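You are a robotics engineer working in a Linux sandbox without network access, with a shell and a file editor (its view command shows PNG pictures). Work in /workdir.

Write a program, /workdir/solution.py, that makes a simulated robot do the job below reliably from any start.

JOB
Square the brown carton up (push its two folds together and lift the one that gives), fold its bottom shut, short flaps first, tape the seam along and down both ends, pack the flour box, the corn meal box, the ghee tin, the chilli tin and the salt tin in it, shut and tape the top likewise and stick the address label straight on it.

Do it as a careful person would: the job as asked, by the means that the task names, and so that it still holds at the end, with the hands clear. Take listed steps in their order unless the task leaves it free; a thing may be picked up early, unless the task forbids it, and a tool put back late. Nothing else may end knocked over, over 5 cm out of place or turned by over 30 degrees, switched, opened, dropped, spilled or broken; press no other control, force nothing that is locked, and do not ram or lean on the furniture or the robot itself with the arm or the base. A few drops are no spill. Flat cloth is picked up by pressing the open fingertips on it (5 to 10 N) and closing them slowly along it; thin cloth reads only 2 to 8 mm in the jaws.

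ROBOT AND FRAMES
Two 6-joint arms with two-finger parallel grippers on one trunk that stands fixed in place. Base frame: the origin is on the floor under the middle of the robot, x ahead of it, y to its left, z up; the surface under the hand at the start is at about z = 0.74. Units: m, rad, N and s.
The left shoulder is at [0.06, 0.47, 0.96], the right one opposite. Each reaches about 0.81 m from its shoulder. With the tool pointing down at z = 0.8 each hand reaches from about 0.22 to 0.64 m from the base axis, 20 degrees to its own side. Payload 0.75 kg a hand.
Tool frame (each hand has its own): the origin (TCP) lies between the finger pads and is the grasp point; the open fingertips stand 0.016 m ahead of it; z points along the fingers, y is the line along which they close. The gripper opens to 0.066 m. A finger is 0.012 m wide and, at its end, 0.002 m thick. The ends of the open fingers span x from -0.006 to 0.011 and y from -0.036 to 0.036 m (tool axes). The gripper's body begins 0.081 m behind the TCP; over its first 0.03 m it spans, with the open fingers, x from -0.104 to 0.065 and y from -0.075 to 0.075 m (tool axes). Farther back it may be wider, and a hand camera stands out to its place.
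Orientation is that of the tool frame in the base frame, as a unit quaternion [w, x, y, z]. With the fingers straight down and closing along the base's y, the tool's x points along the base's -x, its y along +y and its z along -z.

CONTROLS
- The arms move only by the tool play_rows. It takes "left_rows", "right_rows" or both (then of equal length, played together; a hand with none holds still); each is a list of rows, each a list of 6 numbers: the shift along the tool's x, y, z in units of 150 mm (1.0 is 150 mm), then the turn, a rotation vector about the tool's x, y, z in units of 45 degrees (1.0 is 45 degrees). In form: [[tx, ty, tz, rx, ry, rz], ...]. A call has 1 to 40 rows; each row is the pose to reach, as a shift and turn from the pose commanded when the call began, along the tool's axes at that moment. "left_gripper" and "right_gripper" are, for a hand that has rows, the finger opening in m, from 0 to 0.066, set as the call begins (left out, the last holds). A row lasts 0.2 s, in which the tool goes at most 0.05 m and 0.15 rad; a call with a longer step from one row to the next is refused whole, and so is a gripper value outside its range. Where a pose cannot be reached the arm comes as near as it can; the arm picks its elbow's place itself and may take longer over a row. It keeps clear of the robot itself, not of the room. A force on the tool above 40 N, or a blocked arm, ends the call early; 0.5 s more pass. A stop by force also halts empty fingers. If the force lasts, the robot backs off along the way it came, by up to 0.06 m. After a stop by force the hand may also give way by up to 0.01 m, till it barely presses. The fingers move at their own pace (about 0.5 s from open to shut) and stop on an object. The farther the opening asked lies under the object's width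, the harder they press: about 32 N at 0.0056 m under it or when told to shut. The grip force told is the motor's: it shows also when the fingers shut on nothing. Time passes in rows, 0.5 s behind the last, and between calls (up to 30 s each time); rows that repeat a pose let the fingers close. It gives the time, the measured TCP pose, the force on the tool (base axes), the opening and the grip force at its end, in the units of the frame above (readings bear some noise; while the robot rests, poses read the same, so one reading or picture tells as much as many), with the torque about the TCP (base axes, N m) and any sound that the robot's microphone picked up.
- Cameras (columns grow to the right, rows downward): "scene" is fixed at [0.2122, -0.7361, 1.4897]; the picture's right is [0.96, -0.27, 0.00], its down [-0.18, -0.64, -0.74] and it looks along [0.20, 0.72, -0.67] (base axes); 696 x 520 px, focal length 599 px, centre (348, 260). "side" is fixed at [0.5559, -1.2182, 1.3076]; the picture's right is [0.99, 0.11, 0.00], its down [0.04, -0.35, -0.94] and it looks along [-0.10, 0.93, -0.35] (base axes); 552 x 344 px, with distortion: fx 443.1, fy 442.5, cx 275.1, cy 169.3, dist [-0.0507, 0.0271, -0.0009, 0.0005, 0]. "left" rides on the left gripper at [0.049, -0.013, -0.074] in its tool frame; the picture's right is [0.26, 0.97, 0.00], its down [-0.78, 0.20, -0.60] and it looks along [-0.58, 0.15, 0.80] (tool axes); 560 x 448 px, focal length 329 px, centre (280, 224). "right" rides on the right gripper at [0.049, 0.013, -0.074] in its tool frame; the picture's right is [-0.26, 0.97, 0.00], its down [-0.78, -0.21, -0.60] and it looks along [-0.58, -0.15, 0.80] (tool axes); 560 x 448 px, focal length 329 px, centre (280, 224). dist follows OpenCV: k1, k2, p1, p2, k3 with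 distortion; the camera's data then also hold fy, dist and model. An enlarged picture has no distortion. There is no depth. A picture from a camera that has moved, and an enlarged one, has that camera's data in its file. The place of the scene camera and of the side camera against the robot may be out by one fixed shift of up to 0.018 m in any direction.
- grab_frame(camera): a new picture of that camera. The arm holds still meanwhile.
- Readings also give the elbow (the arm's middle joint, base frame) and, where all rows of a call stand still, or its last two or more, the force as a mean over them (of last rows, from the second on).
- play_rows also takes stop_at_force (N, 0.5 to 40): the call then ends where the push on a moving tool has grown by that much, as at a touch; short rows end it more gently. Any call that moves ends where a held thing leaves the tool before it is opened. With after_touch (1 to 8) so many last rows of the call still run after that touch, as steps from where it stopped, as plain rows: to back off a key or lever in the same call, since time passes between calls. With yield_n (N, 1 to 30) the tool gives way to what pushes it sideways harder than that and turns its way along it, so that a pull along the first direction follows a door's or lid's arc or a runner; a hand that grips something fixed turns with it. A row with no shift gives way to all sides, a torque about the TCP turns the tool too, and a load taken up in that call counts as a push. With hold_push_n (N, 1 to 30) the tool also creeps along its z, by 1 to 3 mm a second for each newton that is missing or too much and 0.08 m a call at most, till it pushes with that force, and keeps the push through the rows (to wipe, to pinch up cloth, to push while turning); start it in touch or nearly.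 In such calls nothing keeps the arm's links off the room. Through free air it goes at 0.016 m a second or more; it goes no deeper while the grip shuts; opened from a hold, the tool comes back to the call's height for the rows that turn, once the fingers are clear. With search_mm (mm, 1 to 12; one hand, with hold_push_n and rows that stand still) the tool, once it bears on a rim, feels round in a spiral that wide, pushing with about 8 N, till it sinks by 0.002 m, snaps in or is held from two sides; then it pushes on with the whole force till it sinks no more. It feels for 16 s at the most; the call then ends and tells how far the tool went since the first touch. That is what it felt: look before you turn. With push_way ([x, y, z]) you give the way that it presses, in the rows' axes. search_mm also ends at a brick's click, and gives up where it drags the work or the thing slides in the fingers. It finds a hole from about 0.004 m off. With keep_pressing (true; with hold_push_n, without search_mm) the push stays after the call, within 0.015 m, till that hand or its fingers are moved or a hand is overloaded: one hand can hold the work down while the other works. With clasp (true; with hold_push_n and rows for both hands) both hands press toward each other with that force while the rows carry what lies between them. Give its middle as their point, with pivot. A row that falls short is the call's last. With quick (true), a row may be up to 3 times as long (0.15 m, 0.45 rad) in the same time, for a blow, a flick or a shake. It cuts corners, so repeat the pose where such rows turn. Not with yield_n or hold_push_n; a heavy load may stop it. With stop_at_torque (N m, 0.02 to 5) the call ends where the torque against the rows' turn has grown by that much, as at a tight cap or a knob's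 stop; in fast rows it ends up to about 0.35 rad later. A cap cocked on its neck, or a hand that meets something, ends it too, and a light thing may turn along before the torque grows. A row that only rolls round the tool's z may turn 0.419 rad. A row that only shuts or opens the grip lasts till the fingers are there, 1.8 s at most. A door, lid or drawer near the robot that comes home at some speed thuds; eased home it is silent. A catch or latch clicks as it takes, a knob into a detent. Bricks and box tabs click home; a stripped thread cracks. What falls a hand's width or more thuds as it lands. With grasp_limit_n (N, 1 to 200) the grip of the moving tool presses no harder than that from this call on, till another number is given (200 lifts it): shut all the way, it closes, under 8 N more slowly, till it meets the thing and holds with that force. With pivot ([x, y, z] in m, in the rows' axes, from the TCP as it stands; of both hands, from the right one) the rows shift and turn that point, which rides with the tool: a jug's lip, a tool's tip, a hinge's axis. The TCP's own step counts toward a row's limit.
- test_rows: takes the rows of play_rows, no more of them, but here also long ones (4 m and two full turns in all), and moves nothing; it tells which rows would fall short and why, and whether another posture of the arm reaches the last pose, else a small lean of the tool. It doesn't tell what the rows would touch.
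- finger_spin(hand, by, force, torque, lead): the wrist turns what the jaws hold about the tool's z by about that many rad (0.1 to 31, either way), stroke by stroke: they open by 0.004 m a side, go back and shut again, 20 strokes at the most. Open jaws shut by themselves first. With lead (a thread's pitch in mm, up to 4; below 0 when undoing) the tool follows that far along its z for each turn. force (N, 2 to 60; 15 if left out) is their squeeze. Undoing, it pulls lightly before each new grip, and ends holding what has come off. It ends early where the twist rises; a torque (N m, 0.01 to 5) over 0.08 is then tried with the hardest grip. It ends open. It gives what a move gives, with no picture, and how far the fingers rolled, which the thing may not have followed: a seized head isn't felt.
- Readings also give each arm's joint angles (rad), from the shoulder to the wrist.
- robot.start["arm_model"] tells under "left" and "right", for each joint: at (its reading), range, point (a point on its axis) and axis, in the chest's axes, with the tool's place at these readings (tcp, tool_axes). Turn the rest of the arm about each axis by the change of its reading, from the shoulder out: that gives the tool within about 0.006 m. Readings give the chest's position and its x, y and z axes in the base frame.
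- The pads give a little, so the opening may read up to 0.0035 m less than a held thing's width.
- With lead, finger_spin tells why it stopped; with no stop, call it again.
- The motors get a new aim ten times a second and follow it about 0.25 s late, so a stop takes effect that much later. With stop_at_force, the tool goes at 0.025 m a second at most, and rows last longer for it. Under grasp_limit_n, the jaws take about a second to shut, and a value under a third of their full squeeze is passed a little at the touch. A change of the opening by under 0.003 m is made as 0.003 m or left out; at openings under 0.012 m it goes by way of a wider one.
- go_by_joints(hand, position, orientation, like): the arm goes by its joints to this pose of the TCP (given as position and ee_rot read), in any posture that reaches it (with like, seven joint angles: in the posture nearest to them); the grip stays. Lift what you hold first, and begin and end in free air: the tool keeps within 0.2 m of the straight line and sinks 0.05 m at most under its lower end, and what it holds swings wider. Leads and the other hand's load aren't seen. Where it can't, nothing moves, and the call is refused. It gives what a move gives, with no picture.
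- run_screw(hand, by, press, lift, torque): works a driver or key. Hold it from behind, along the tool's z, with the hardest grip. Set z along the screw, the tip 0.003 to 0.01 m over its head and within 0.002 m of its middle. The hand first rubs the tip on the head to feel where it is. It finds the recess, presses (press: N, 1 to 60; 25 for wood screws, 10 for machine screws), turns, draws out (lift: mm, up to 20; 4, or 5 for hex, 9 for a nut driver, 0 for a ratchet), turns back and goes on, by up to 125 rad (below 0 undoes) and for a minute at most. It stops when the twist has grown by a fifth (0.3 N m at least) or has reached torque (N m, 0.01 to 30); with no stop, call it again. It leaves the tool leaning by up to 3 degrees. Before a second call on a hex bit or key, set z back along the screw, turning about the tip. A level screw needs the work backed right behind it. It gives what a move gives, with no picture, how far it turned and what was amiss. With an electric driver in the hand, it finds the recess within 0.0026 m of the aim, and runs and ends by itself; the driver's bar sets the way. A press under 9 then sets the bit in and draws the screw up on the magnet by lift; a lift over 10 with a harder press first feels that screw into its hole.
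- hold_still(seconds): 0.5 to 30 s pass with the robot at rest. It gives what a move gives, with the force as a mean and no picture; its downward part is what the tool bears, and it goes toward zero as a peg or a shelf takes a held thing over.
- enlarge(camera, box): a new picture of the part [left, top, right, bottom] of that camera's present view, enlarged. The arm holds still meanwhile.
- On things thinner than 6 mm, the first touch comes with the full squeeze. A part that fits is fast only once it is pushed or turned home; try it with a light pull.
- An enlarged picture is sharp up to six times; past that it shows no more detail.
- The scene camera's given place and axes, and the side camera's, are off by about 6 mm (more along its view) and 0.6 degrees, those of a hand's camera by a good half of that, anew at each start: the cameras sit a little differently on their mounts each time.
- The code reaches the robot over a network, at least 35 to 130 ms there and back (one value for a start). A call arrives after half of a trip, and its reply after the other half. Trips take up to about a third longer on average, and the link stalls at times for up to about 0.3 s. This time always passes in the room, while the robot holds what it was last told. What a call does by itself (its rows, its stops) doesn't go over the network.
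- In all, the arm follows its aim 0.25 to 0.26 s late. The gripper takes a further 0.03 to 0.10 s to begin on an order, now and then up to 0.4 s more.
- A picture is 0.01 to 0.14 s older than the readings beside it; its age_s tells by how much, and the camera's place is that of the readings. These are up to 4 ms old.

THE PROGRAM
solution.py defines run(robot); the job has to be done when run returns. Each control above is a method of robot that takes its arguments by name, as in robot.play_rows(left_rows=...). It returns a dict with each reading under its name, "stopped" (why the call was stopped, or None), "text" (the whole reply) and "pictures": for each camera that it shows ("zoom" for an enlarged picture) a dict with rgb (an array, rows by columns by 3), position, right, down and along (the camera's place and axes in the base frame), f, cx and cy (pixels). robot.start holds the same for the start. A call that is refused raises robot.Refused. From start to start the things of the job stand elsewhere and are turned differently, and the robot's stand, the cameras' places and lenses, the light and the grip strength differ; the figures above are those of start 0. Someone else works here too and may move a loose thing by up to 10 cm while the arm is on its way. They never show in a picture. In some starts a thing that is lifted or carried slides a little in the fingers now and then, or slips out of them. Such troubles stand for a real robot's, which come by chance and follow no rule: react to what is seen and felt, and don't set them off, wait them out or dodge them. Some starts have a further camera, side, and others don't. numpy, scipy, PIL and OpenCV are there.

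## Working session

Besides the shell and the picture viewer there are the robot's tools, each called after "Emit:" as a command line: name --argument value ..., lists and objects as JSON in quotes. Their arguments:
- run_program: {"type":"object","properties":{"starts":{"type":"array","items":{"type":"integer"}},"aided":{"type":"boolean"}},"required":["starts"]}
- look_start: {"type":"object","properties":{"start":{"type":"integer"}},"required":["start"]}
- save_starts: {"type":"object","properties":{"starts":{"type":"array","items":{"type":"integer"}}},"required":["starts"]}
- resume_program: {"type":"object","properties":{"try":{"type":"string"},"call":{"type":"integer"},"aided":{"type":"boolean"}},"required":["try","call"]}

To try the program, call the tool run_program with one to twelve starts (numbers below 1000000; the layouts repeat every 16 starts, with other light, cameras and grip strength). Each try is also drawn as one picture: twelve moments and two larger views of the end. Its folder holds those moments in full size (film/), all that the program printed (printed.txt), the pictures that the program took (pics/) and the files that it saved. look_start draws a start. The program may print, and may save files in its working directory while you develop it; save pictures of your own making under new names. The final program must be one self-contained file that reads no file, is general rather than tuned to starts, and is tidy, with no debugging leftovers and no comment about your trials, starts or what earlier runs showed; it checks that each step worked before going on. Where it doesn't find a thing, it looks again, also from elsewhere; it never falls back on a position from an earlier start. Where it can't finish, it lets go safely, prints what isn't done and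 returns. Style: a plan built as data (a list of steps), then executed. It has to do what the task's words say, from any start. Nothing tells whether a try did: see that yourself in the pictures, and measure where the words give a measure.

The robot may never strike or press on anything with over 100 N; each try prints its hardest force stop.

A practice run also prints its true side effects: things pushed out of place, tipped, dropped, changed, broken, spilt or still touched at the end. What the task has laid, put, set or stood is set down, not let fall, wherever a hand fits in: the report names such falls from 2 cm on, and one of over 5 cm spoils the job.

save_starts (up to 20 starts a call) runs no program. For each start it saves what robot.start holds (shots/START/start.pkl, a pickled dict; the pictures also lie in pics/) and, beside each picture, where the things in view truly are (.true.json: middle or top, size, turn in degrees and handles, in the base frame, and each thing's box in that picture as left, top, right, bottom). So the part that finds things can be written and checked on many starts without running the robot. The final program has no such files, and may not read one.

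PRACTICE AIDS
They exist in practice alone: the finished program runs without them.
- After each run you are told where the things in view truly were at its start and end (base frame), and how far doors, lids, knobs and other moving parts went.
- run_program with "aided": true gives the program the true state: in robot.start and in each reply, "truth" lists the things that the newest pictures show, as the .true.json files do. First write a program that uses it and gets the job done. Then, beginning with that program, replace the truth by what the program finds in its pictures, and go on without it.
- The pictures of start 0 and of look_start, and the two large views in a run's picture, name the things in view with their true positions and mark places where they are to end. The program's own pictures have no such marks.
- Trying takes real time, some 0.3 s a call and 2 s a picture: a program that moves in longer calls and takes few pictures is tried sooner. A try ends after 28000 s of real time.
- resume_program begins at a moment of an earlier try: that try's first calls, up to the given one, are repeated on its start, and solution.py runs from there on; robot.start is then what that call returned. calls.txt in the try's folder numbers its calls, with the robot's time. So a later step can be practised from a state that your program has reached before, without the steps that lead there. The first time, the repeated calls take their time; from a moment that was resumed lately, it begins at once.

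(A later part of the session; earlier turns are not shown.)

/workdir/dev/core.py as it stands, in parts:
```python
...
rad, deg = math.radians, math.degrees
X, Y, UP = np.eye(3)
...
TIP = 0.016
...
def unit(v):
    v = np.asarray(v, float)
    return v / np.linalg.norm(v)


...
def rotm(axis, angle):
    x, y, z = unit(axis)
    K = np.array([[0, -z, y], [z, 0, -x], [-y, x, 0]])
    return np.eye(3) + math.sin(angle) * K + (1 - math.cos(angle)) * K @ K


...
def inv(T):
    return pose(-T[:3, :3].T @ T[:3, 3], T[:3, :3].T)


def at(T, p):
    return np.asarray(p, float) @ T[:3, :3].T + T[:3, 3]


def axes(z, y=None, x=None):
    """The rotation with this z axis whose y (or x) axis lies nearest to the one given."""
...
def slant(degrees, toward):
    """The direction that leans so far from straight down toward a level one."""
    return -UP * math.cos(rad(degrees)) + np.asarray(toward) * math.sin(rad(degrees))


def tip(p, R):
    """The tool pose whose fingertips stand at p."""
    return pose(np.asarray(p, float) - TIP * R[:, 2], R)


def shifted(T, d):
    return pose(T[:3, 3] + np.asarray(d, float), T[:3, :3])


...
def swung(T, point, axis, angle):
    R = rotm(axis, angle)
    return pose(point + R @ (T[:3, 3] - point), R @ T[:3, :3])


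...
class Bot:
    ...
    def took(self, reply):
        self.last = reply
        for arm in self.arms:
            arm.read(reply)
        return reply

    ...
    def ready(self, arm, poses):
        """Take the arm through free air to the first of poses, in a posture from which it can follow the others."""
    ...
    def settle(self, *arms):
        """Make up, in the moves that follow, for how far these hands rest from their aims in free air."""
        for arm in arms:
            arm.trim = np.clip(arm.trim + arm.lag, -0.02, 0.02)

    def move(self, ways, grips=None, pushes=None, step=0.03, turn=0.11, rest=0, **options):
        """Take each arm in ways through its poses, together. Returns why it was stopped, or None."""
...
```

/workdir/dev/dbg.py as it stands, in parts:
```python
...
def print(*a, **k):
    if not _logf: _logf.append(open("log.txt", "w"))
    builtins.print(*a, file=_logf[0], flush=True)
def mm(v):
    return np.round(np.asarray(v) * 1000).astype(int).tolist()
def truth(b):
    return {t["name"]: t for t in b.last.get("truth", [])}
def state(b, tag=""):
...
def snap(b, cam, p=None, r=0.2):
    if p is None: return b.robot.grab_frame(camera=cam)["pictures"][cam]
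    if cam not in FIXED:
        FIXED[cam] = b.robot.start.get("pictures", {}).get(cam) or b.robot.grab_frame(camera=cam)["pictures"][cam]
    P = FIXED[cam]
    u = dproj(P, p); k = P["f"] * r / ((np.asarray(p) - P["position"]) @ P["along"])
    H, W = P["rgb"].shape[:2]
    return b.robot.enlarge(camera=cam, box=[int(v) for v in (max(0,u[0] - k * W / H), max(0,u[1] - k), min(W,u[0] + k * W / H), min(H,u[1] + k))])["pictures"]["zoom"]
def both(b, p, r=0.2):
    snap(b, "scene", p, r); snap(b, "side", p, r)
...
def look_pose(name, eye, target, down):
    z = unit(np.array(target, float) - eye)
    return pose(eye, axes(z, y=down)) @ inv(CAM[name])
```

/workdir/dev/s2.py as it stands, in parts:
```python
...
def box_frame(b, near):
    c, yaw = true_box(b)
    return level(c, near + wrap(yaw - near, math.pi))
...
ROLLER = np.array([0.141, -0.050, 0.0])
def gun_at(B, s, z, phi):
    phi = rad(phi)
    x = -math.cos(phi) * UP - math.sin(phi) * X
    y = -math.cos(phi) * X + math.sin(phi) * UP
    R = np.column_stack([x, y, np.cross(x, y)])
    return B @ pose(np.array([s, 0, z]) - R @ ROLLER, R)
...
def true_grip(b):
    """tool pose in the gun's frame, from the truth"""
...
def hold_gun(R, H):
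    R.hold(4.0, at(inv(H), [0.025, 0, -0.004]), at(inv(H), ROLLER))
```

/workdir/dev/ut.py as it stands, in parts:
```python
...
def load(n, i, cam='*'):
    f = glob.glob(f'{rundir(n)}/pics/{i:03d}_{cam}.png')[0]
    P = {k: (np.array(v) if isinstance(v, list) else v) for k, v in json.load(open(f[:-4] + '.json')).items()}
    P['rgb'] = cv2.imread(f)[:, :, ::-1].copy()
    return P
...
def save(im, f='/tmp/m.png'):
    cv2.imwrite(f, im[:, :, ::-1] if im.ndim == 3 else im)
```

```bash
cd /workdir/dev; ./lg 140 | sed 's/  */ /g'; python3 mont.py l -c 2 -s 1 'pics/*_zoom.png' 'pics/*_left.png'
```

```text
resumed at 678.4 678.4
 grip: tips [-38, -15, -27] beta 46.4 lean -2.2 gap 0.0217
beside [-0.14 -0.075 -2. ] [-141, 1, -77] gap 21.7 F 0.1 give 9.4 axis [-0.002 1. 0.007] 
wall 1 [-0.122 -0.078 -2. ] [-122, 1, -82] gap 21.7 F 1.0 give 9.3 axis [0.007 1. 0.006] 
up [-0.122 -0.07 -2. ] [-122, 1, -73] gap 21.7 F 1.0 give 9.4 axis [0. 1. 0.006] 
wall 2 [-0.122 -0.07 -2. ] [-119, 1, -72] gap 22.0 F 1.7 give 9.4 axis [-0.003 1. 0.006] 
up [-0.122 -0.062 -2. ] [-118, 0, -64] gap 22.0 F 1.7 give 9.4 axis [0. 1. 0.003] 
wall 3 [-0.122 -0.062 -2. ] [-116, 1, -64] gap 22.0 F 2.4 give 9.4 axis [-0.003 1. 0.005] 
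up [-0.122 -0.054 -2. ] [-115, 0, -57] gap 22.0 F 2.3 give 9.5 axis [-0.002 1. 0.005] 
wall 4 [-0.122 -0.054 -2. ] [-110, 1, -56] gap 22.3 F 2.8 give 9.5 axis [-0.006 1. 0.007] 
up [-0.122 -0.046 -2. ] [-108, -2, -49] gap 22.3 F 2.6 give 9.5 axis [-0.009 1. 0.004] 
 heard rip 690.1
wall 5 [-0.122 -0.046 -2. ] [-101, -1, -48] gap 22.6 F 2.9 give 9.5 axis [-0.01 1. 0.006] 
 heard snap, rip 691.1
up [-0.122 -0.038 -2. ] [-101, -3, -40] gap 22.6 F 2.9 give 9.6 axis [-0.011 1. -0.002] 
wall 6 [-0.122 -0.038 -2. ] [-101, -3, -39] gap 22.9 F 3.8 give 9.6 axis [-0.012 1. -0.002] 
 heard rip 692.9
up [-0.122 -0.03 -2. ] [-100, -4, -31] gap 22.9 F 3.7 give 9.6 axis [-0.014 1. 0. ] 
wall 7 [-0.122 -0.03 -2. ] [-98, -4, -30] gap 22.9 F 4.6 give 9.6 axis [-0.016 1. -0.001] 
up [-0.122 -0.022 -2. ] [-98, -4, -22] gap 23.2 F 4.6 give 9.7 axis [-0.016 1. 0. ] 
wall 8 [-0.122 -0.022 -2. ] [-96, -6, -20] gap 23.2 F 5.4 give 9.7 axis [-0.013 1. -0.005] 
 heard rip 696.6
up [-0.122 -0.014 -2. ] [-95, -6, -13] gap 23.6 F 5.3 give 9.7 axis [-0.015 1. -0.006] 
edge [-0.125 -0.004 0. ] [-95, -7, -3] gap 23.6 F 3.9 give 9.8 axis [-0.013 1. -0.01 ] 
 heard rip 700.0
edge [-0.118 0.022 15. ] [-109, -5, 23] gap 22.0 F 0.0 give 9.8 axis [ 0.001 1. -0.011] 
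top [-0.095 0.016 16. ] [-90, -2, 15] gap 22.0 F 0.5 give 9.7 axis [-0.001 1. 0.002] 
 heard rip 703.1
top [-0.045 0.016 12. ] [-50, 4, 15] gap 22.0 F 0.5 give 9.8 axis [0.002 1. 0.014] 
 off Bt=89 C[327, -59, 792] y153 t90 Ft=90 Lt=90 Rt=90
 side Bt=90 C[327, -59, 792] y153 t90 Ft=90 Lt=90 Rt=90
 heard rip, rip, rip, rip 719.1
top [ 0.1 0.016 32. ] [99, 3, 12] gap 22.0 F 0.1 give 9.0 axis [0.002 1. 0.018] 
edge [ 0.128 0.01 56. ] [136, 4, -4] gap 21.7 F -1.2 give 6.8 axis [0.017 1. 0. ] 
edge [ 0.126 -0.004 62. ] [120, -1, -4] gap 22.0 F -1.0 give 6.4 axis [ 0.018 1. -0.007] 
edge [ 0.12 -0.004 62. ] [93, -3, 8] gap 24.5 F -4.7 give 6.4 axis [ 0.036 0.999 -0.009] 
wall 9 [ 0.12 -0.013 62. ] [92, -4, -2] gap 24.5 F -4.7 give 6.4 axis [ 0.034 0.999 -0.004] 
wall 8.5 [ 0.12 -0.022 62. ] [92, -2, -12] gap 24.5 F -4.1 give 6.4 axis [ 0.039 0.999 -0. ] 
wall 8 [ 0.12 -0.031 62. ] [92, -2, -24] gap 24.5 F -3.6 give 6.3 axis [ 0.036 0.999 -0.001] 
wall 7.5 [ 0.12 -0.04 62. ] [92, -3, -29] gap 24.5 F -3.1 give 6.3 axis [0.033 0.999 0.005] 
wall 7 [ 0.12 -0.049 62. ] [92, -2, -38] gap 24.2 F -2.6 give 6.3 axis [0.036 0.999 0.001] 
wall 6.5 [ 0.12 -0.058 62. ] [95, -5, -41] gap 23.6 F -2.5 give 6.3 axis [ 0.029 1. -0.008] 
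wall 6 [ 0.12 -0.067 62. ] [101, -8, -48] gap 22.6 F -3.0 give 6.3 axis [ 0.011 1. -0.01 ] 
wall 5.5 [ 0.12 -0.076 62. ] [103, -10, -51] gap 22.3 F -2.8 give 6.3 axis [-0.001 1. -0.011] 
 heard snap 735.4
cut [ 0.12 -0.076 54. ] [99, -5, -64] gap 22.0 F -1.9 give 6.9 axis [ 0.017 1. -0.004] 
off [ 0.14 -0.06 54. ] [136, -3, -56] gap 22.0 F 0.6 give 6.9 axis [ 0.002 1. -0.007] 
 away Bt=90 C[327, -59, 792] y153 t90 Ft=90 Lt=90 Rt=90
 Bt=90 C[327, -60, 792] y153 t90 Ft=90 Lt=90 Rt=90
 grip: tips [-43, -13, -30] beta 43.6 lean -5.4 gap 0.022
/workdir/runs/069_start8 2 (520, 1392, 3)
```

View /tmp/m.png

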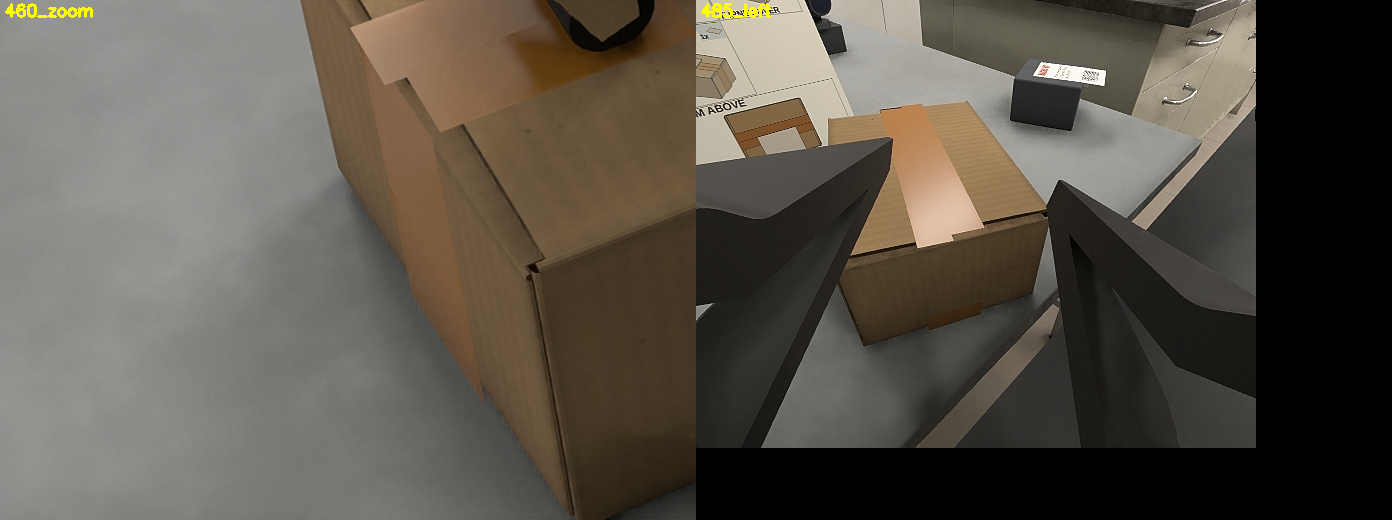

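```bash
cd /workdir/runs; awk '/^def main/,0' 050_start8/solution.py | cut -c1-170 | tail -22; cut -c1-110 050_start8/log.txt | head -24; cd ../dev; python3 - <<'E'
from ut import *
ims=[load(50,166)['rgb'],load(50,171)['rgb'],load(68,463)['rgb']]
H=max(i.shape[0] for i in ims)
save(np.clip(np.hstack([np.pad(i,((0,H-i.shape[0]),(0,0),(0,0))) for i in ims]).astype(float)*1.5,0,255).astype('u1'))
E
```

```text
        b.move({R: [gun_at(B, s, top + z, phi) @ H for s, z, phi in pts]}, pushes={R: push}, step=k.pop("step", 0.008), **k)
        h = true_grip(b); roll = at(inv(B), at(R.T @ inv(h), ROLLER)) - top * UP
        brief(b, f"{tag} t={b.last['clock']} roller={mm(roll)}", "R")
    look = lambda s, z: snap(b, "side", at(B, [s, 0, top + z]), 0.06)
    side = lambda z, s=0.0: B @ tip([s, -0.05, top + z], axes(slant(48, Y), x=-Y))
    print("give", R.give(lead), R.give(UP))
    go([(0.10, 0.016, 32)], -7 * UP, "lean")
    go([(0.115, 0.014, 40), (0.128, 0.010, 48)], -3.5 * UP, "edge")
    go([(0.126, -0.004, 58)], -1 * UP - 2 * lead, "edge")
    go([(0.120, -0.006, 58)], -1 * UP - 6 * lead, "edge"); state(b); look(0.11, 0)
    for z in (-0.02, -0.035, -0.05, -0.065):
        go([(0.120, z, 58)], -1 * UP - 6 * lead, "wall"); state(b)
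    look(0.11, -0.03)
    for phi in (50, 42, 36, 30, 24):
        go([(0.120, -0.065, phi)], -1 * UP - 6 * lead, f"cut {phi}"); state(b)
        if "snap" in b.last.get("heard", ""): break
    look(0.11, -0.03)
    for p in [(0.145, -0.06, 26), (0.145, -0.02, 26), (0.145, 0.04, 20)]: go([p], 0 * UP, f"away")
    b.move({R: shifted(R.aim, [0.1, -0.3, 0.0])}); brief(b)
    b.move({L: [side(0.04), shifted(side(0.08), 0.1 * Y)]})
    T = look_pose("left", at(B, [0.28, -0.03, top + 0.1]), at(B, [0.11, 0, top - 0.03]), -UP)
    b.ready(L, [T]); snap(b, "left"); snap(b, "scene", at(B, top * UP), 0.15)
resumed at 281.8 281.8
give 0.009626349007895253 0.002544585168751949
   grip: tips [-39, -15, -22] beta 48.1 lean -2.0 gap 0.022
lean t=283.0 roller=[100,6,12] R tip=[229,105,1101] lag=[1,0,4] F=[1,-16,-4] g=22.0 
   grip: tips [-39, -15, -22] beta 47.4 lean -2.8 gap 0.0217
edge t=286.1 roller=[137,8,-4] R tip=[161,138,1065] lag=[5,-1,9] F=[4,-26,-10] g=21.7 
   grip: tips [-39, -15, -22] beta 47.7 lean -3.1 gap 0.022
edge t=287.9 roller=[118,3,-6] R tip=[155,145,1038] lag=[-8,2,1] F=[6,-26,-7] g=22.0 
      heard rip 289.1
   grip: tips [-41, -14, -23] beta 46.7 lean -9.9 gap 0.0236
edge t=289.1 roller=[119,3,-22] R tip=[166,142,1036] lag=[-14,2,0] F=[-9,35,-3] g=23.6 
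     Bb=90 Bt=-1 C[332, -60, 866] y-27 t90 Fb=90 L=88 R=88 Rb=91
   grip: tips [-41, -14, -23] beta 46.3 lean -9.6 gap 0.0232
wall t=290.3 roller=[117,6,-37] R tip=[166,141,1021] lag=[-14,3,2] F=[-8,32,-4] g=23.2 
     Bb=90 C[332, -60, 866] y-27 t90 Fb=90 L=88 Lb=93 R=88 Rb=91
   grip: tips [-40, -14, -23] beta 46.1 lean -10.0 gap 0.0232
wall t=291.3 roller=[119,4,-49] R tip=[168,141,1011] lag=[-16,3,-3] F=[-5,4,0] g=23.2 
     Bb=90 C[332, -60, 866] y-27 t90 Fb=90 L=88 Lb=93 R=88 Rb=91
      heard rip 292.2
   grip: tips [-41, -14, -23] beta 45.9 lean -10.1 gap 0.0236
wall t=292.2 roller=[119,5,-64] R tip=[168,142,995] lag=[-16,3,-3] F=[-5,4,2] g=23.6 
     Bb=90 C[332, -60, 866] y-27 t90 Fb=90 L=88 Lb=93 R=88 Rb=91
   grip: tips [-41, -14, -24] beta 45.4 lean -10.1 gap 0.0236
wall t=293.4 roller=[118,7,-79] R tip=[168,142,981] lag=[-16,3,-3] F=[-4,0,0] g=23.6 
```

View /tmp/m.png

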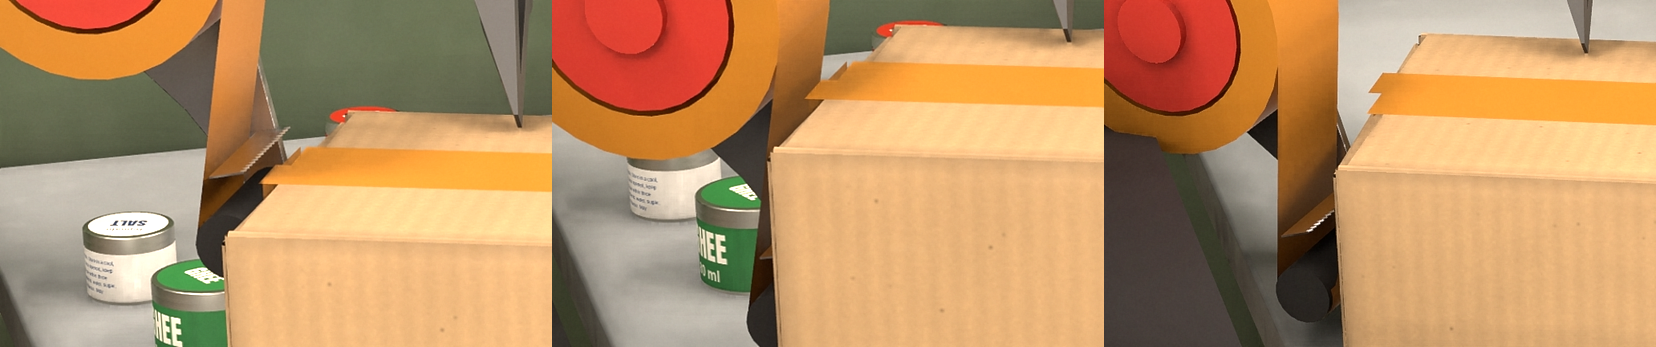

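```bash
cd /workdir/dev; grep -n " 709.5 " /workdir/runs/068_start8/calls.txt; cat > e30.py <<'E'
RESUME = 68
def main(b):
    L, R = b.L, b.R; top = 0.105
    b.took(b.robot.hold_still(seconds=0.5))
    B = box_frame(b, rad(150)); lead = B[:3, 0]
    H = tip([-0.038, -0.016, -0.026], rotm(UP, rad(2.2)) @ axes(slant(46.4, X), y=-Y))
    print(mm(at(H, [0,0,TIP])))
    def go(pts, push, tag, **k):
        b.move({R: [gun_at(B, s, top + z, phi) @ H for s, z, phi in pts]}, pushes={R: push}, step=k.pop("step", 0.008), **k)
        G = inv(B) @ R.T @ inv(H); r = at(G, ROLLER) - top * UP
        t = truth(b).get("red tape gun")
        print(tag, np.round(pts[-1], 3), mm(r), "gap", round(R.gap * 1000, 1), b.last["stopped"] or "")
        if t: 
            c, h = at(inv(B), t["centre"]), at(inv(B), t["handles"][0]); d = unit(c - h)
            print("      dc", mm(c - G[:3, 3]), "dh", mm(h - at(G, [-0.0937, -0.0167, 0])), "tilt", t["tilt"], "yaw", t["yaw"], "phi", round(deg(math.atan2(-d[0], -d[2])) - 10.1, 1), "side", round(deg(math.asin(d[1])), 1))
    look = lambda s, z: both(b, at(B, [s, 0, top + z]), 0.22)
    pn = 62
    go([(0.10, 0.016, 32)], -7 * UP, "top")
    go([(0.115, 0.014, 42), (0.128, 0.010, pn - 6)], -3.5 * UP, "edge")
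    go([(0.126, -0.004, pn)], -1 * UP - 2 * lead, "edge")
    go([(0.120, -0.006, pn)], -1 * UP - 5 * lead, "edge")
    for z in (-0.025, -0.045): go([(0.120, z, pn)], -1 * UP - 5 * lead, "wall")
    look(0.2, 0.04)
E
./mk.sh core.py dbg.py s1.py s2.py s3.py s4.py s5.py e30.py
```

```text
391:391 709.5 s play_rows
```

Emit:
resume_program --try "068_start8" --call 391 --aided true

```text
start 8: the program ran to its end; ended at 720 s after 11 calls; force stops 0; side effects: kit carton back top is still touched; kit gun is still touched; kit chilli was dropped, not set down; chilli tin was let fall 7 cm into its place; picture: runs/070_start8/film.png
truly, at the start (base frame, m): brown carton middle [0.438, 0.176, 0.742], turned -90.0 degrees; flour box middle [0.456, 0.448, 0.761], turned -35.0 degrees; brown carton inside top [0.394, 0.176, 0.818], turned -90.0 degrees; corn meal box middle [0.575, 0.519, 0.761], turned 24.0 degrees; ghee tin middle [0.298, 0.356, 0.761], turned -72.0 degrees; chilli tin middle [0.446, 0.635, 0.758], turned -171.0 degrees; salt tin middle [0.28, 0.47, 0.758], turned 159.0 degrees; address label middle [0.438, -0.37, 0.815], turned -64.0 degrees; brown carton back bottom flap middle [0.35, 0.026, 0.751], turned to 0.0 degrees (shut 90.0, open 0.0); brown carton right bottom flap middle [0.354, -0.004, 0.744], turned to -0.0 degrees (shut 90.0, open 0.0); brown carton front bottom flap middle [0.349, 0.176, 0.742], turned to 0.0 degrees (shut 90.0, open 0.0); brown carton back wall middle [0.439, 0.026, 0.751], turned to 178.0 degrees (shut 90.0, open 0.0); brown carton left bottom flap middle [0.353, 0.206, 0.748], turned to 0.0 degrees (shut 90.0, open 0.0); brown carton right wall middle [0.439, -0.004, 0.744], turned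 to 2.0 degrees (shut 90.0, open 0.0); brown carton left wall middle [0.438, 0.206, 0.748], turned to 2.0 degrees (shut 90.0, open 0.0); brown carton back top flap middle [0.527, 0.026, 0.751], turned to 0.0 degrees (shut 90.0, open 0.0)
truly, at the end (base frame, m): brown carton middle [0.327, -0.059, 0.792], turned 153.0 degrees; chilli tin middle [0.447, 0.622, 0.758], turned -164.0 degrees; address label middle [0.438, -0.37, 0.815], turned -64.0 degrees; brown carton back top flap middle [0.375, 0.046, 0.843], turned to 90.3 degrees (shut 90.0, open 0.0); brown carton back wall middle [0.392, 0.08, 0.792], turned to 92.3 degrees (shut 90.0, open 0.0); red tape gun middle [0.169, 0.099, 0.9], turned -40.0 degrees; brown carton right top flap middle [0.299, 0.043, 0.839], turned to 90.0 degrees (shut 90.0, open 0.0); brown carton left top flap middle [0.42, -0.022, 0.839], turned to 90.0 degrees (shut 90.0, open 0.0); brown carton front top flap middle [0.345, -0.025, 0.843], turned to 90.3 degrees (shut 90.0, open 0.0); brown carton right wall middle [0.265, 0.059, 0.792], turned to 87.7 degrees (shut 90.0, open 0.0); brown carton left wall middle [0.455, -0.038, 0.792], turned to 87.7 degrees (shut 90.0, open 0.0); brown carton left bottom flap middle [0.42, -0.022, 0.745], turned to 89.7 degrees (shut 90.0, open 0.0); brown carton front bottom flap middle [0.345, -0.025, 0.742], turned to 90.0 degrees (shut 90.0, open 0.0); carton leaflet middle [0.704, 0.149, 0.873], turned -93.0 degrees; label feeder middle [0.461, -0.359, 0.777], turned -64.0 degrees
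truly, parts that move: brown carton back bottom flap turns from 90 (shut) to 0 (open) degrees: 0 at the start, 0 to 90 on the way, 90 at the end; brown carton right bottom flap turns from 90 (shut) to 0 (open) degrees: -0 at the start, -0 to -0 on the way, -0 at the end; brown carton front bottom flap turns from 90 (shut) to 0 (open) degrees: 0 at the start, 0 to 90 on the way, 90 at the end; brown carton back wall turns from 90 (shut) to 0 (open) degrees: 178 at the start, 92.3 to 178 on the way, 92.3 at the end; brown carton left bottom flap turns from 90 (shut) to 0 (open) degrees: 0 at the start, 0 to 89.7 on the way, 89.7 at the end; brown carton right wall turns from 90 (shut) to 0 (open) degrees: 2 at the start, 2 to 87.7 on the way, 87.7 at the end; brown carton left wall turns from 90 (shut) to 0 (open) degrees: 2 at the start, 2 to 87.7 on the way, 87.7 at the end; brown carton back top flap turns from 90 (shut) to 0 (open) degrees: 0 at the start, 0 to 90.3 on the way, 90.3 at the end
```

```bash
cd /workdir/dev; ./lg 140 | sed 's/  */ /g'; python3 mont.py l -c 2 -s 1.2 'pics/*_zoom.png'
```

```text
resumed at 709.5 709.5
[-38, -16, -26]
top [ 0.1 0.016 32. ] [99, 1, 12] gap 22.0 
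 dc [0, 2, -1] dh [2, -1, -2] tilt 90 yaw -29.0 phi 33.5 side 2.1
edge [ 0.128 0.01 56. ] [136, 3, -7] gap 21.7 
 dc [-1, 2, -3] dh [-1, -1, -1] tilt 92 yaw -29.0 phi 52.5 side 2.3
edge [ 0.126 -0.004 62. ] [120, -1, -8] gap 22.0 
 dc [-1, 2, -4] dh [-2, 0, -1] tilt 92 yaw -29.0 phi 60.2 side 2.3
edge [ 0.12 -0.006 62. ] [105, -1, -9] gap 22.9 
 dc [2, 9, -8] dh [-3, -6, 3] tilt 94 yaw -38.0 phi 55.4 side 10.9
wall [ 0.12 -0.025 62. ] [104, -1, -23] gap 22.6 
 dc [4, 11, -9] dh [-3, -7, 3] tilt 94 yaw -40.0 phi 54.6 side 12.5
wall [ 0.12 -0.045 62. ] [105, -1, -45] gap 22.6 
 dc [4, 11, -9] dh [-2, -7, 2] tilt 94 yaw -40.0 phi 55.2 side 12.6
/workdir/runs/070_start8 2 (624, 1670, 3)
```

View /tmp/m.png

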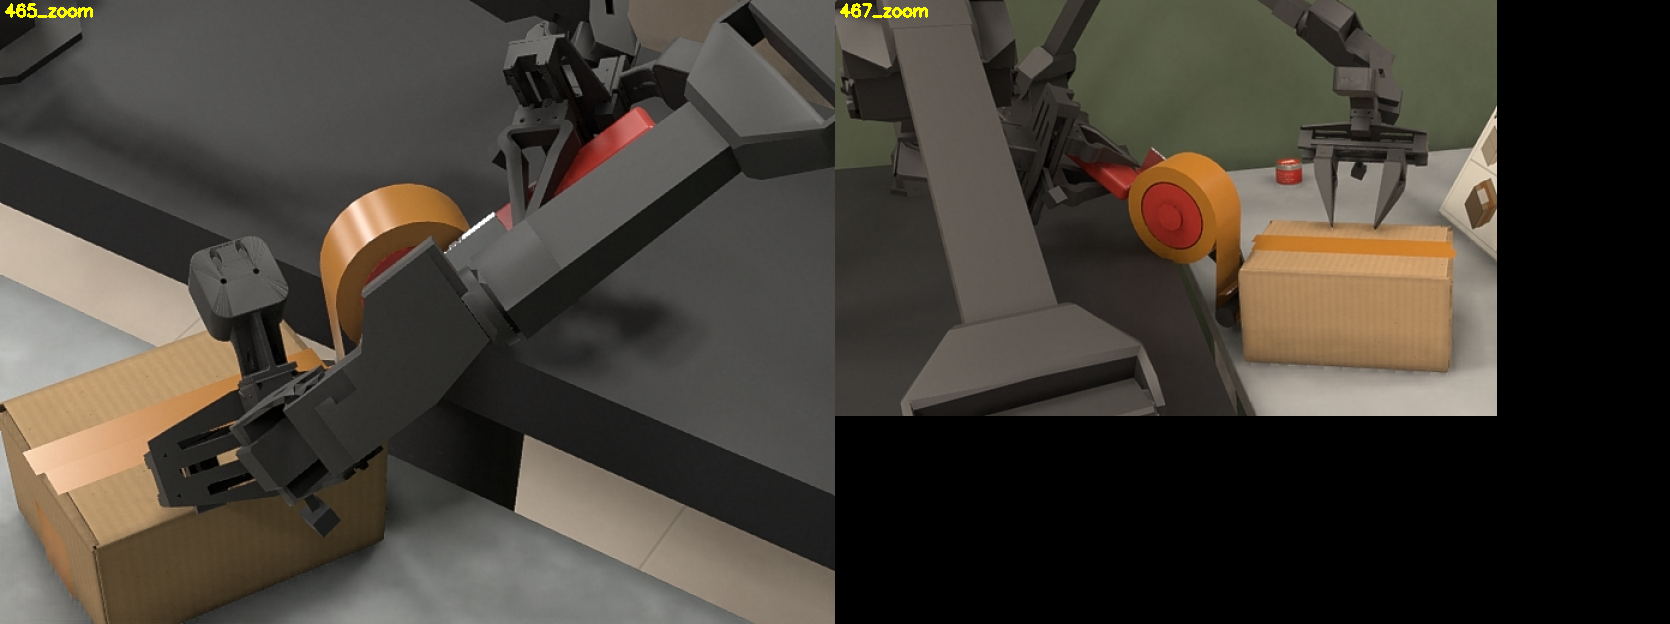

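```bash
cd /workdir/dev; cat > e31.py <<'E'
RESUME = 67
def main(b):
    L, R = b.L, b.R; top = 0.105
    b.took(b.robot.hold_still(seconds=0.5))
    B = box_frame(b, rad(150)); lead = B[:3, 0]
    H = true_grip(b); hold_gun(R, H)
    press = lambda z, s=0.035: B @ tip([s, 0, top + z], axes(slant(20, -X), x=X))
    def go(pts, push, tag, bias=0, **k):
        b.move({R: [swung(gun_at(B, s, top + z, phi), at(B, [s, 0, 0]), UP, rad(bias)) @ H for s, z, phi in pts]}, pushes={R: push}, step=k.pop("step", 0.008), **k)
        G = inv(B) @ R.T @ inv(H); r = at(G, ROLLER) - top * UP
        t = truth(b).get("red tape gun"); x = ""
        if t:
            c, h = at(inv(B), t["centre"]), at(inv(B), t["handles"][0]); d = unit(c - h)
            x = f"phi {deg(math.atan2(-d[0], -d[2])) - 10.1:.0f} side {deg(math.asin(d[1])):.1f} tilt {t['tilt']} yaw {t['yaw']}"
        print(tag, pts[-1], mm(r), "gap", round(R.gap * 1000, 1), x, b.last["stopped"] or "")
    look = lambda s, z: snap(b, "scene", at(B, [s, 0, top + z]), 0.07)
    p = -4
    go([(-0.15, -0.02, p), (-0.14, -0.055, p)], 0 * UP, "beside", step=0.02); b.settle(R)
    go([(-0.1216, -0.055, p)], 2 * lead, f"wall")
    go([(-0.1216, -0.055, p)], 7 * lead, f"wall", rest=2)
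    for z in (-0.04, -0.025, -0.01): go([(-0.1216, z, p)], 7 * lead + 1 * UP, "up")
    go([(-0.122, -0.002, 2)], 5 * lead + 2 * UP, "edge")
    go([(-0.125, 0.01, 8), (-0.118, 0.022, 15)], 1 * lead + 3 * UP, "edge")
    go([(-0.105, 0.022, 16), (-0.095, 0.016, 16)], 1 * lead - 3 * UP, "top")
    go([(-0.045, 0.016, 12)], -7 * UP, "top"); look(-0.11, -0.04)
    b.move({L: press(0.01)}, rest=1)
    b.move({L: [press(0.03, 0.06), press(0.07, 0.12), shifted(press(0.08, 0.12), -0.16 * B[:3, 1])]})
    side = lambda z, s=0.0: B @ tip([s, -0.05, top + z], axes(slant(48, Y), x=-Y))
    b.ready(L, [shifted(side(0.05), -0.04 * B[:3, 1]), side(0)])
    b.move({L: side(0.025)}, grips={L: 0.05})
    b.move({L: side(0.004)}, pushes={L: -14 * UP}, step=0.01); state(b, "side")
    go([(0.0, 0.016, 16), (0.06, 0.016, 24), (0.10, 0.016, 32)], -7 * UP, "top")
    pn = 60; k = 6
    go([(0.115, 0.014, 42), (0.128, 0.010, pn - 6)], -3.5 * UP, "edge", k / 2)
    go([(0.126, -0.004, pn)], -1 * UP - 2 * lead, "edge", k)
    go([(0.120, -0.004, pn)], -1 * UP - 5.5 * lead, "edge", k)
    for z in (-0.02, -0.035, -0.05): go([(0.120, z, pn)], -1 * UP - 5.5 * lead, "wall", k)
    for phi in (52, 46, 38, 30):
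        go([(0.120, z, phi)], -1 * UP - 5 * lead, "cut", k)
        if "snap" in str(b.last.get("heard")): break
    go([(0.14, z, phi)], 0 * UP, "off")
    b.move({R: [shifted(R.aim, 0.13 * B[:3, 1] + 0.02 * UP), shifted(R.aim, 0.2 * B[:3, 1] + 0.15 * UP)]}, step=0.02); state(b, "away")
    b.move({L: side(0.01)}); b.move({L: [side(0.05), shifted(side(0.08), 0.1 * Y)]})
    T = look_pose("left", at(B, [0.26, -0.05, 0.26]), at(B, [0.08, 0, 0.08]), -UP)
    b.ready(b.L, [T]); snap(b, "left")
E
./mk.sh core.py dbg.py s1.py s2.py s3.py s4.py s5.py e31.py
```

```text
(no output)
```

Emit:
resume_program --try "067_start8" --call 373 --aided true

```text
start 8: the program ran to its end; ended at 734 s after 32 calls; force stops 0; side effects: kit gun is still touched; kit chilli was dropped, not set down; chilli tin was let fall 7 cm into its place; picture: runs/071_start8/film.png
truly, at the start (base frame, m): brown carton middle [0.438, 0.176, 0.742], turned -90.0 degrees; flour box middle [0.456, 0.448, 0.761], turned -35.0 degrees; brown carton inside top [0.394, 0.176, 0.818], turned -90.0 degrees; corn meal box middle [0.575, 0.519, 0.761], turned 24.0 degrees; ghee tin middle [0.298, 0.356, 0.761], turned -72.0 degrees; chilli tin middle [0.446, 0.635, 0.758], turned -171.0 degrees; salt tin middle [0.28, 0.47, 0.758], turned 159.0 degrees; address label middle [0.438, -0.37, 0.815], turned -64.0 degrees; brown carton back bottom flap middle [0.35, 0.026, 0.751], turned to 0.0 degrees (shut 90.0, open 0.0); brown carton right bottom flap middle [0.354, -0.004, 0.744], turned to -0.0 degrees (shut 90.0, open 0.0); brown carton front bottom flap middle [0.349, 0.176, 0.742], turned to 0.0 degrees (shut 90.0, open 0.0); brown carton back wall middle [0.439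, 0.026, 0.751], turned to 178.0 degrees (shut 90.0, open 0.0); brown carton left bottom flap middle [0.353, 0.206, 0.748], turned to 0.0 degrees (shut 90.0, open 0.0); brown carton right wall middle [0.439, -0.004, 0.744], turned to 2.0 degrees (shut 90.0, open 0.0); brown carton left wall middle [0.438, 0.206, 0.748], turned to 2.0 degrees (shut 90.0, open 0.0); brown carton back top flap middle [0.527, 0.026, 0.751], turned to 0.0 degrees (shut 90.0, open 0.0)
truly, at the end (base frame, m): brown carton middle [0.327, -0.059, 0.792], turned 153.0 degrees; chilli tin middle [0.447, 0.622, 0.758], turned -164.0 degrees; address label middle [0.438, -0.37, 0.815], turned -64.0 degrees; red tape gun middle [0.071, -0.076, 1.065], turned -30.0 degrees; brown carton right top flap middle [0.299, 0.043, 0.839], turned to 90.0 degrees (shut 90.0, open 0.0); brown carton right wall middle [0.265, 0.059, 0.792], turned to 87.8 degrees (shut 90.0, open 0.0); brown carton back top flap middle [0.375, 0.046, 0.843], turned to 90.3 degrees (shut 90.0, open 0.0); brown carton front top flap middle [0.345, -0.025, 0.843], turned to 90.2 degrees (shut 90.0, open 0.0); brown carton back wall middle [0.393, 0.08, 0.792], turned to 92.2 degrees (shut 90.0, open 0.0); brown carton left top flap middle [0.42, -0.023, 0.839], turned to 90.0 degrees (shut 90.0, open 0.0); brown carton front bottom flap middle [0.345, -0.025, 0.742], turned to 90.0 degrees (shut 90.0, open 0.0); brown carton left wall middle [0.455, -0.039, 0.792], turned to 87.8 degrees (shut 90.0, open 0.0)
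truly, parts that move: brown carton back bottom flap turns from 90 (shut) to 0 (open) degrees: 0 at the start, 0 to 0 on the way, 0 at the end; brown carton right bottom flap turns from 90 (shut) to 0 (open) degrees: -0 at the start, -0 to -0 on the way, -0 at the end; brown carton front bottom flap turns from 90 (shut) to 0 (open) degrees: 0 at the start, 0 to 90 on the way, 90 at the end; brown carton back wall turns from 90 (shut) to 0 (open) degrees: 178 at the start, 92.2 to 178 on the way, 92.2 at the end; brown carton left bottom flap turns from 90 (shut) to 0 (open) degrees: 0 at the start, 0 to 89.7 on the way, 89.7 at the end; brown carton right wall turns from 90 (shut) to 0 (open) degrees: 2 at the start, 2 to 87.8 on the way, 87.8 at the end; brown carton left wall turns from 90 (shut) to 0 (open) degrees: 2 at the start, 2 to 87.8 on the way, 87.8 at the end; brown carton back top flap turns from 90 (shut) to 0 (open) degrees: 0 at the start, 0 to 90.3 on the way, 90.3 at the end
```

```bash
cd /workdir/dev; ./lg 140 | sed 's/  */ /g'; python3 mont.py l -c 2 -s 0.8 'pics/*_zoom.png' 'pics/*_left.png'
```

```text
resumed at 678.4 678.4
 grip: tips [-38, -15, -27] beta 46.4 lean -2.2 gap 0.0217
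beside (-0.14, -0.055, -4) [-139, 0, -56] gap 21.7 phi -4 side 0.2 tilt 90 yaw 148.0 
wall (-0.1216, -0.055, -4) [-121, 0, -59] gap 22.0 phi -5 side -0.0 tilt 90 yaw 150.0 
 heard rip 684.4
wall (-0.1216, -0.055, -4) [-98, -4, -57] gap 23.2 phi 0 side 0.2 tilt 90 yaw -149.0 
 heard snap, rip 685.6
up (-0.1216, -0.04, -4) [-97, -6, -41] gap 23.2 phi -0 side -0.3 tilt 90 yaw -161.0 
up (-0.1216, -0.025, -4) [-97, -5, -25] gap 23.2 phi 1 side -0.1 tilt 90 yaw -150.0 
 heard rip 687.6
up (-0.1216, -0.01, -4) [-97, -7, -10] gap 23.2 phi 1 side -0.6 tilt 90 yaw -97.0 
edge (-0.122, -0.002, 2) [-98, -7, -1] gap 22.9 phi 6 side -0.1 tilt 90 yaw -27.0 
edge (-0.118, 0.022, 15) [-113, -5, 23] gap 22.0 phi 15 side 0.9 tilt 90 yaw -28.0 
 heard rip 692.6
top (-0.095, 0.016, 16) [-90, -1, 14] gap 22.0 phi 16 side 1.4 tilt 90 yaw -30.0 
 heard rip 694.2
top (-0.045, 0.016, 12) [-49, 3, 14] gap 22.0 phi 13 side 1.5 tilt 89 yaw -33.0 
 side Bt=90 C[327, -59, 792] y153 t90 Ft=90 Lt=90 Rt=90
 heard rip, rip, rip, rip 710.2
top (0.1, 0.016, 32) [96, 4, 13] gap 22.0 phi 34 side 2.1 tilt 89 yaw -31.0 
edge (0.128, 0.01, 54) [133, 3, -3] gap 21.7 phi 51 side -0.6 tilt 91 yaw -26.0 
edge (0.126, -0.004, 60) [118, -2, -5] gap 22.0 phi 57 side -2.6 tilt 92 yaw -23.0 
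 heard rip 716.5
edge (0.12, -0.004, 60) [108, 0, -6] gap 22.6 phi 53 side 3.1 tilt 95 yaw -29.0 
wall (0.12, -0.02, 60) [107, 0, -19] gap 22.6 phi 53 side 5.3 tilt 96 yaw -31.0 
wall (0.12, -0.035, 60) [106, 0, -33] gap 22.6 phi 53 side 6.3 tilt 96 yaw -33.0 
wall (0.12, -0.05, 60) [106, -1, -47] gap 22.6 phi 53 side 6.7 tilt 96 yaw -33.0 
 heard snap 721.5
cut (0.12, -0.05, 52) [104, -1, -50] gap 22.6 phi 46 side 6.9 tilt 94 yaw -35.0 
off (0.14, -0.05, 52) [138, -1, -47] gap 21.7 phi 46 side 10.4 tilt 94 yaw -38.0 
 away Bt=90 C[327, -59, 792] y153 t90 Ft=90 Lt=90 Rt=90
/workdir/runs/071_start8 2 (416, 1114, 3)
```

View /tmp/m.png

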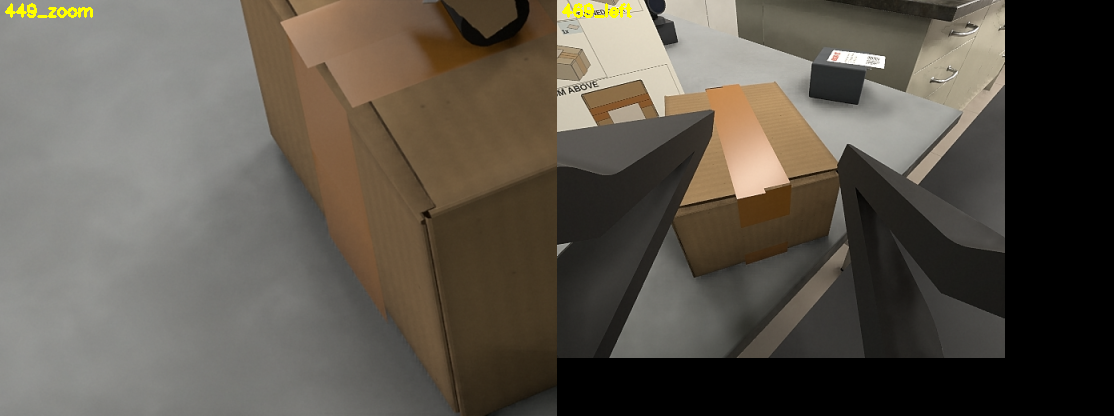

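```bash
cd /workdir/dev; grep -n " 710.2 " /workdir/runs/071_start8/calls.txt; cat > e32.py <<'E'
RESUME = 71
def main(b):
    L, R = b.L, b.R; top = 0.105
    b.took(b.robot.hold_still(seconds=0.5))
    B = box_frame(b, rad(150)); lead = B[:3, 0]
    H = tip([-0.038, -0.016, -0.026], rotm(UP, rad(2.2)) @ axes(slant(46.4, X), y=-Y))
    def go(pts, push, tag, bias=0, **k):
        b.move({R: [swung(gun_at(B, s, top + z, phi), at(B, [s, 0, 0]), UP, rad(bias)) @ H for s, z, phi in pts]}, pushes={R: push}, step=k.pop("step", 0.008), **k)
        G = inv(B) @ R.T @ inv(H); r = at(G, ROLLER) - top * UP
        t = truth(b).get("red tape gun"); x = ""
        if t:
            c, h = at(inv(B), t["centre"]), at(inv(B), t["handles"][0]); d = unit(c - h); ph = math.atan2(-d[0], -d[2]) - rad(10.1)
            x = f"phi {deg(ph):.0f} side {deg(math.asin(d[1])):.1f} tilt {t['tilt']} a {deg((d[1] - math.cos(rad(t['tilt'])) * math.cos(ph)) / math.sin(ph)):.1f}"
        print(tag, pts[-1], mm(r), "gap", round(R.gap * 1000, 1), x, b.last["stopped"] or "")
    side = lambda z, s=0.0: B @ tip([s, -0.05, top + z], axes(slant(48, Y), x=-Y))
    pn = 60; k = 15
    go([(0.115, 0.014, 42), (0.128, 0.010, pn - 6)], -3.5 * UP, "edge", k * 0.6)
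    go([(0.128, -0.004, pn)], -1 * UP - 2 * lead, "edge", k)
    go([(0.122, -0.004, pn)], -1 * UP - 5.5 * lead, "edge", k)
    for z in (-0.02, -0.035, -0.05): go([(0.122, z, pn)], -1 * UP - 5.5 * lead, "wall", k)
    for phi in (52, 46, 38, 30):
        go([(0.122, z, phi)], -1 * UP - 5 * lead, "cut", k)
        if "snap" in str(b.last.get("heard")): break
    go([(0.14, z, phi)], 0 * UP, "off", k)
    b.move({R: [shifted(R.aim, 0.13 * B[:3, 1] + 0.02 * UP), shifted(R.aim, 0.2 * B[:3, 1] + 0.15 * UP)]}, step=0.02); state(b, "away")
    b.move({L: side(0.01)}); b.move({L: [side(0.05), shifted(side(0.08), 0.1 * Y)]})
    T = look_pose("left", at(B, [0.26, -0.05, 0.26]), at(B, [0.08, 0, 0.08]), -UP)
    b.ready(b.L, [T]); snap(b, "left")
E
./mk.sh core.py dbg.py s1.py s2.py s3.py s4.py s5.py e32.py
```

```text
392:392 710.2 s play_rows
```

Emit:
resume_program --try "071_start8" --call 392 --aided true

```text
start 8: the program ran to its end; ended at 737 s after 15 calls; force stops 0; side effects: kit gun is still touched; kit chilli was dropped, not set down; chilli tin was let fall 7 cm into its place; picture: runs/072_start8/film.png
truly, at the start (base frame, m): brown carton middle [0.438, 0.176, 0.742], turned -90.0 degrees; flour box middle [0.456, 0.448, 0.761], turned -35.0 degrees; brown carton inside top [0.394, 0.176, 0.818], turned -90.0 degrees; corn meal box middle [0.575, 0.519, 0.761], turned 24.0 degrees; ghee tin middle [0.298, 0.356, 0.761], turned -72.0 degrees; chilli tin middle [0.446, 0.635, 0.758], turned -171.0 degrees; salt tin middle [0.28, 0.47, 0.758], turned 159.0 degrees; address label middle [0.438, -0.37, 0.815], turned -64.0 degrees; brown carton back bottom flap middle [0.35, 0.026, 0.751], turned to 0.0 degrees (shut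 90.0, open 0.0); brown carton right bottom flap middle [0.354, -0.004, 0.744], turned to -0.0 degrees (shut 90.0, open 0.0); brown carton front bottom flap middle [0.349, 0.176, 0.742], turned to 0.0 degrees (shut 90.0, open 0.0); brown carton back wall middle [0.439, 0.026, 0.751], turned to 178.0 degrees (shut 90.0, open 0.0); brown carton left bottom flap middle [0.353, 0.206, 0.748], turned to 0.0 degrees (shut 90.0, open 0.0); brown carton right wall middle [0.439, -0.004, 0.744], turned to 2.0 degrees (shut 90.0, open 0.0); brown carton left wall middle [0.438, 0.206, 0.748], turned to 2.0 degrees (shut 90.0, open 0.0); brown carton back top flap middle [0.527, 0.026, 0.751], turned to 0.0 degrees (shut 90.0, open 0.0)
truly, at the end (base frame, m): brown carton middle [0.327, -0.059, 0.792], turned 153.0 degrees; chilli tin middle [0.447, 0.622, 0.758], turned -164.0 degrees; address label middle [0.438, -0.37, 0.815], turned -64.0 degrees; red tape gun middle [0.079, -0.101, 1.074], turned -18.0 degrees; brown carton right top flap middle [0.299, 0.043, 0.839], turned to 90.0 degrees (shut 90.0, open 0.0); brown carton right wall middle [0.265, 0.059, 0.792], turned to 87.8 degrees (shut 90.0, open 0.0); brown carton back top flap middle [0.375, 0.046, 0.843], turned to 90.3 degrees (shut 90.0, open 0.0); brown carton front top flap middle [0.345, -0.025, 0.843], turned to 90.2 degrees (shut 90.0, open 0.0); brown carton back wall middle [0.392, 0.08, 0.792], turned to 92.2 degrees (shut 90.0, open 0.0); brown carton left top flap middle [0.42, -0.022, 0.839], turned to 90.0 degrees (shut 90.0, open 0.0); brown carton front bottom flap middle [0.345, -0.025, 0.742], turned to 90.0 degrees (shut 90.0, open 0.0); brown carton left wall middle [0.455, -0.039, 0.792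], turned to 87.8 degrees (shut 90.0, open 0.0)
truly, parts that move: brown carton back bottom flap turns from 90 (shut) to 0 (open) degrees: 0 at the start, 0 to 0 on the way, 0 at the end; brown carton right bottom flap turns from 90 (shut) to 0 (open) degrees: -0 at the start, -0 to -0 on the way, -0 at the end; brown carton front bottom flap turns from 90 (shut) to 0 (open) degrees: 0 at the start, 0 to 90 on the way, 90 at the end; brown carton back wall turns from 90 (shut) to 0 (open) degrees: 178 at the start, 92.2 to 178 on the way, 92.2 at the end; brown carton left bottom flap turns from 90 (shut) to 0 (open) degrees: 0 at the start, 0 to 89.7 on the way, 89.7 at the end; brown carton right wall turns from 90 (shut) to 0 (open) degrees: 2 at the start, 2 to 87.8 on the way, 87.8 at the end; brown carton left wall turns from 90 (shut) to 0 (open) degrees: 2 at the start, 2 to 87.8 on the way, 87.8 at the end; brown carton back top flap turns from 90 (shut) to 0 (open) degrees: 0 at the start, 0 to 90.3 on the way, 90.3 at the end
```

```bash
cd /workdir/dev; ./lg 140 | sed 's/  */ /g'; python3 mont.py l -c 2 -s 0.8 'pics/*_left.png'
```

```text
resumed at 710.2 710.2
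edge (0.128, 0.01, 54) [133, 4, -3] gap 21.7 phi 50 side -5.7 tilt 91 a -6.6 
edge (0.128, -0.004, 60) [120, 0, -9] gap 22.0 phi 57 side -10.9 tilt 92 a -11.7 
 heard rip 717.3
edge (0.122, -0.004, 60) [107, 0, -7] gap 22.6 phi 53 side -5.0 tilt 96 a -1.7 
wall (0.122, -0.02, 60) [107, -1, -20] gap 22.6 phi 53 side -5.0 tilt 97 a -0.9 
wall (0.122, -0.035, 60) [107, 0, -35] gap 22.6 phi 53 side -5.0 tilt 97 a -0.9 
wall (0.122, -0.05, 60) [107, 0, -48] gap 22.6 phi 53 side -4.4 tilt 97 a -0.3 
cut (0.122, -0.05, 52) [105, 0, -52] gap 22.6 phi 45 side -3.1 tilt 95 a 0.7 
 heard snap 723.5
cut (0.122, -0.05, 46) [104, -2, -48] gap 22.6 phi 40 side -2.8 tilt 93 a -0.7 
off (0.14, -0.05, 46) [139, -1, -49] gap 22.3 phi 39 side -4.4 tilt 94 a -2.1 
 away Bt=90 C[327, -59, 792] y153 t90 Ft=90 Lt=90 Rt=90
/workdir/runs/072_start8 1 (358, 448, 3)
```

View /tmp/m.png

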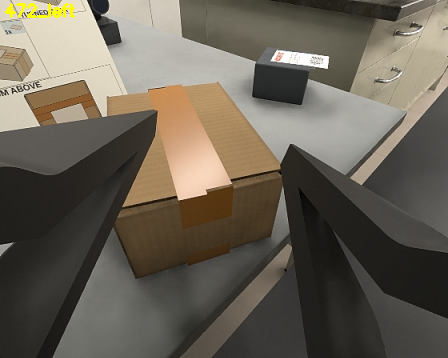

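```bash
cd /workdir/dev; sed -i 's/pn = 60; k = 15/pn = 66; k = 17/; s/5\.5 \* lead/8 * lead/g; s/for z in (-0.02, -0.035, -0.05)/for z in (-0.012, -0.024, -0.036)/; s/go(\[(0.122, -0.004, pn)\]/go([(0.122, 0.0, pn)]/' e32.py; ./mk.sh core.py dbg.py s1.py s2.py s3.py s4.py s5.py e32.py
```

```text
(no output)
```

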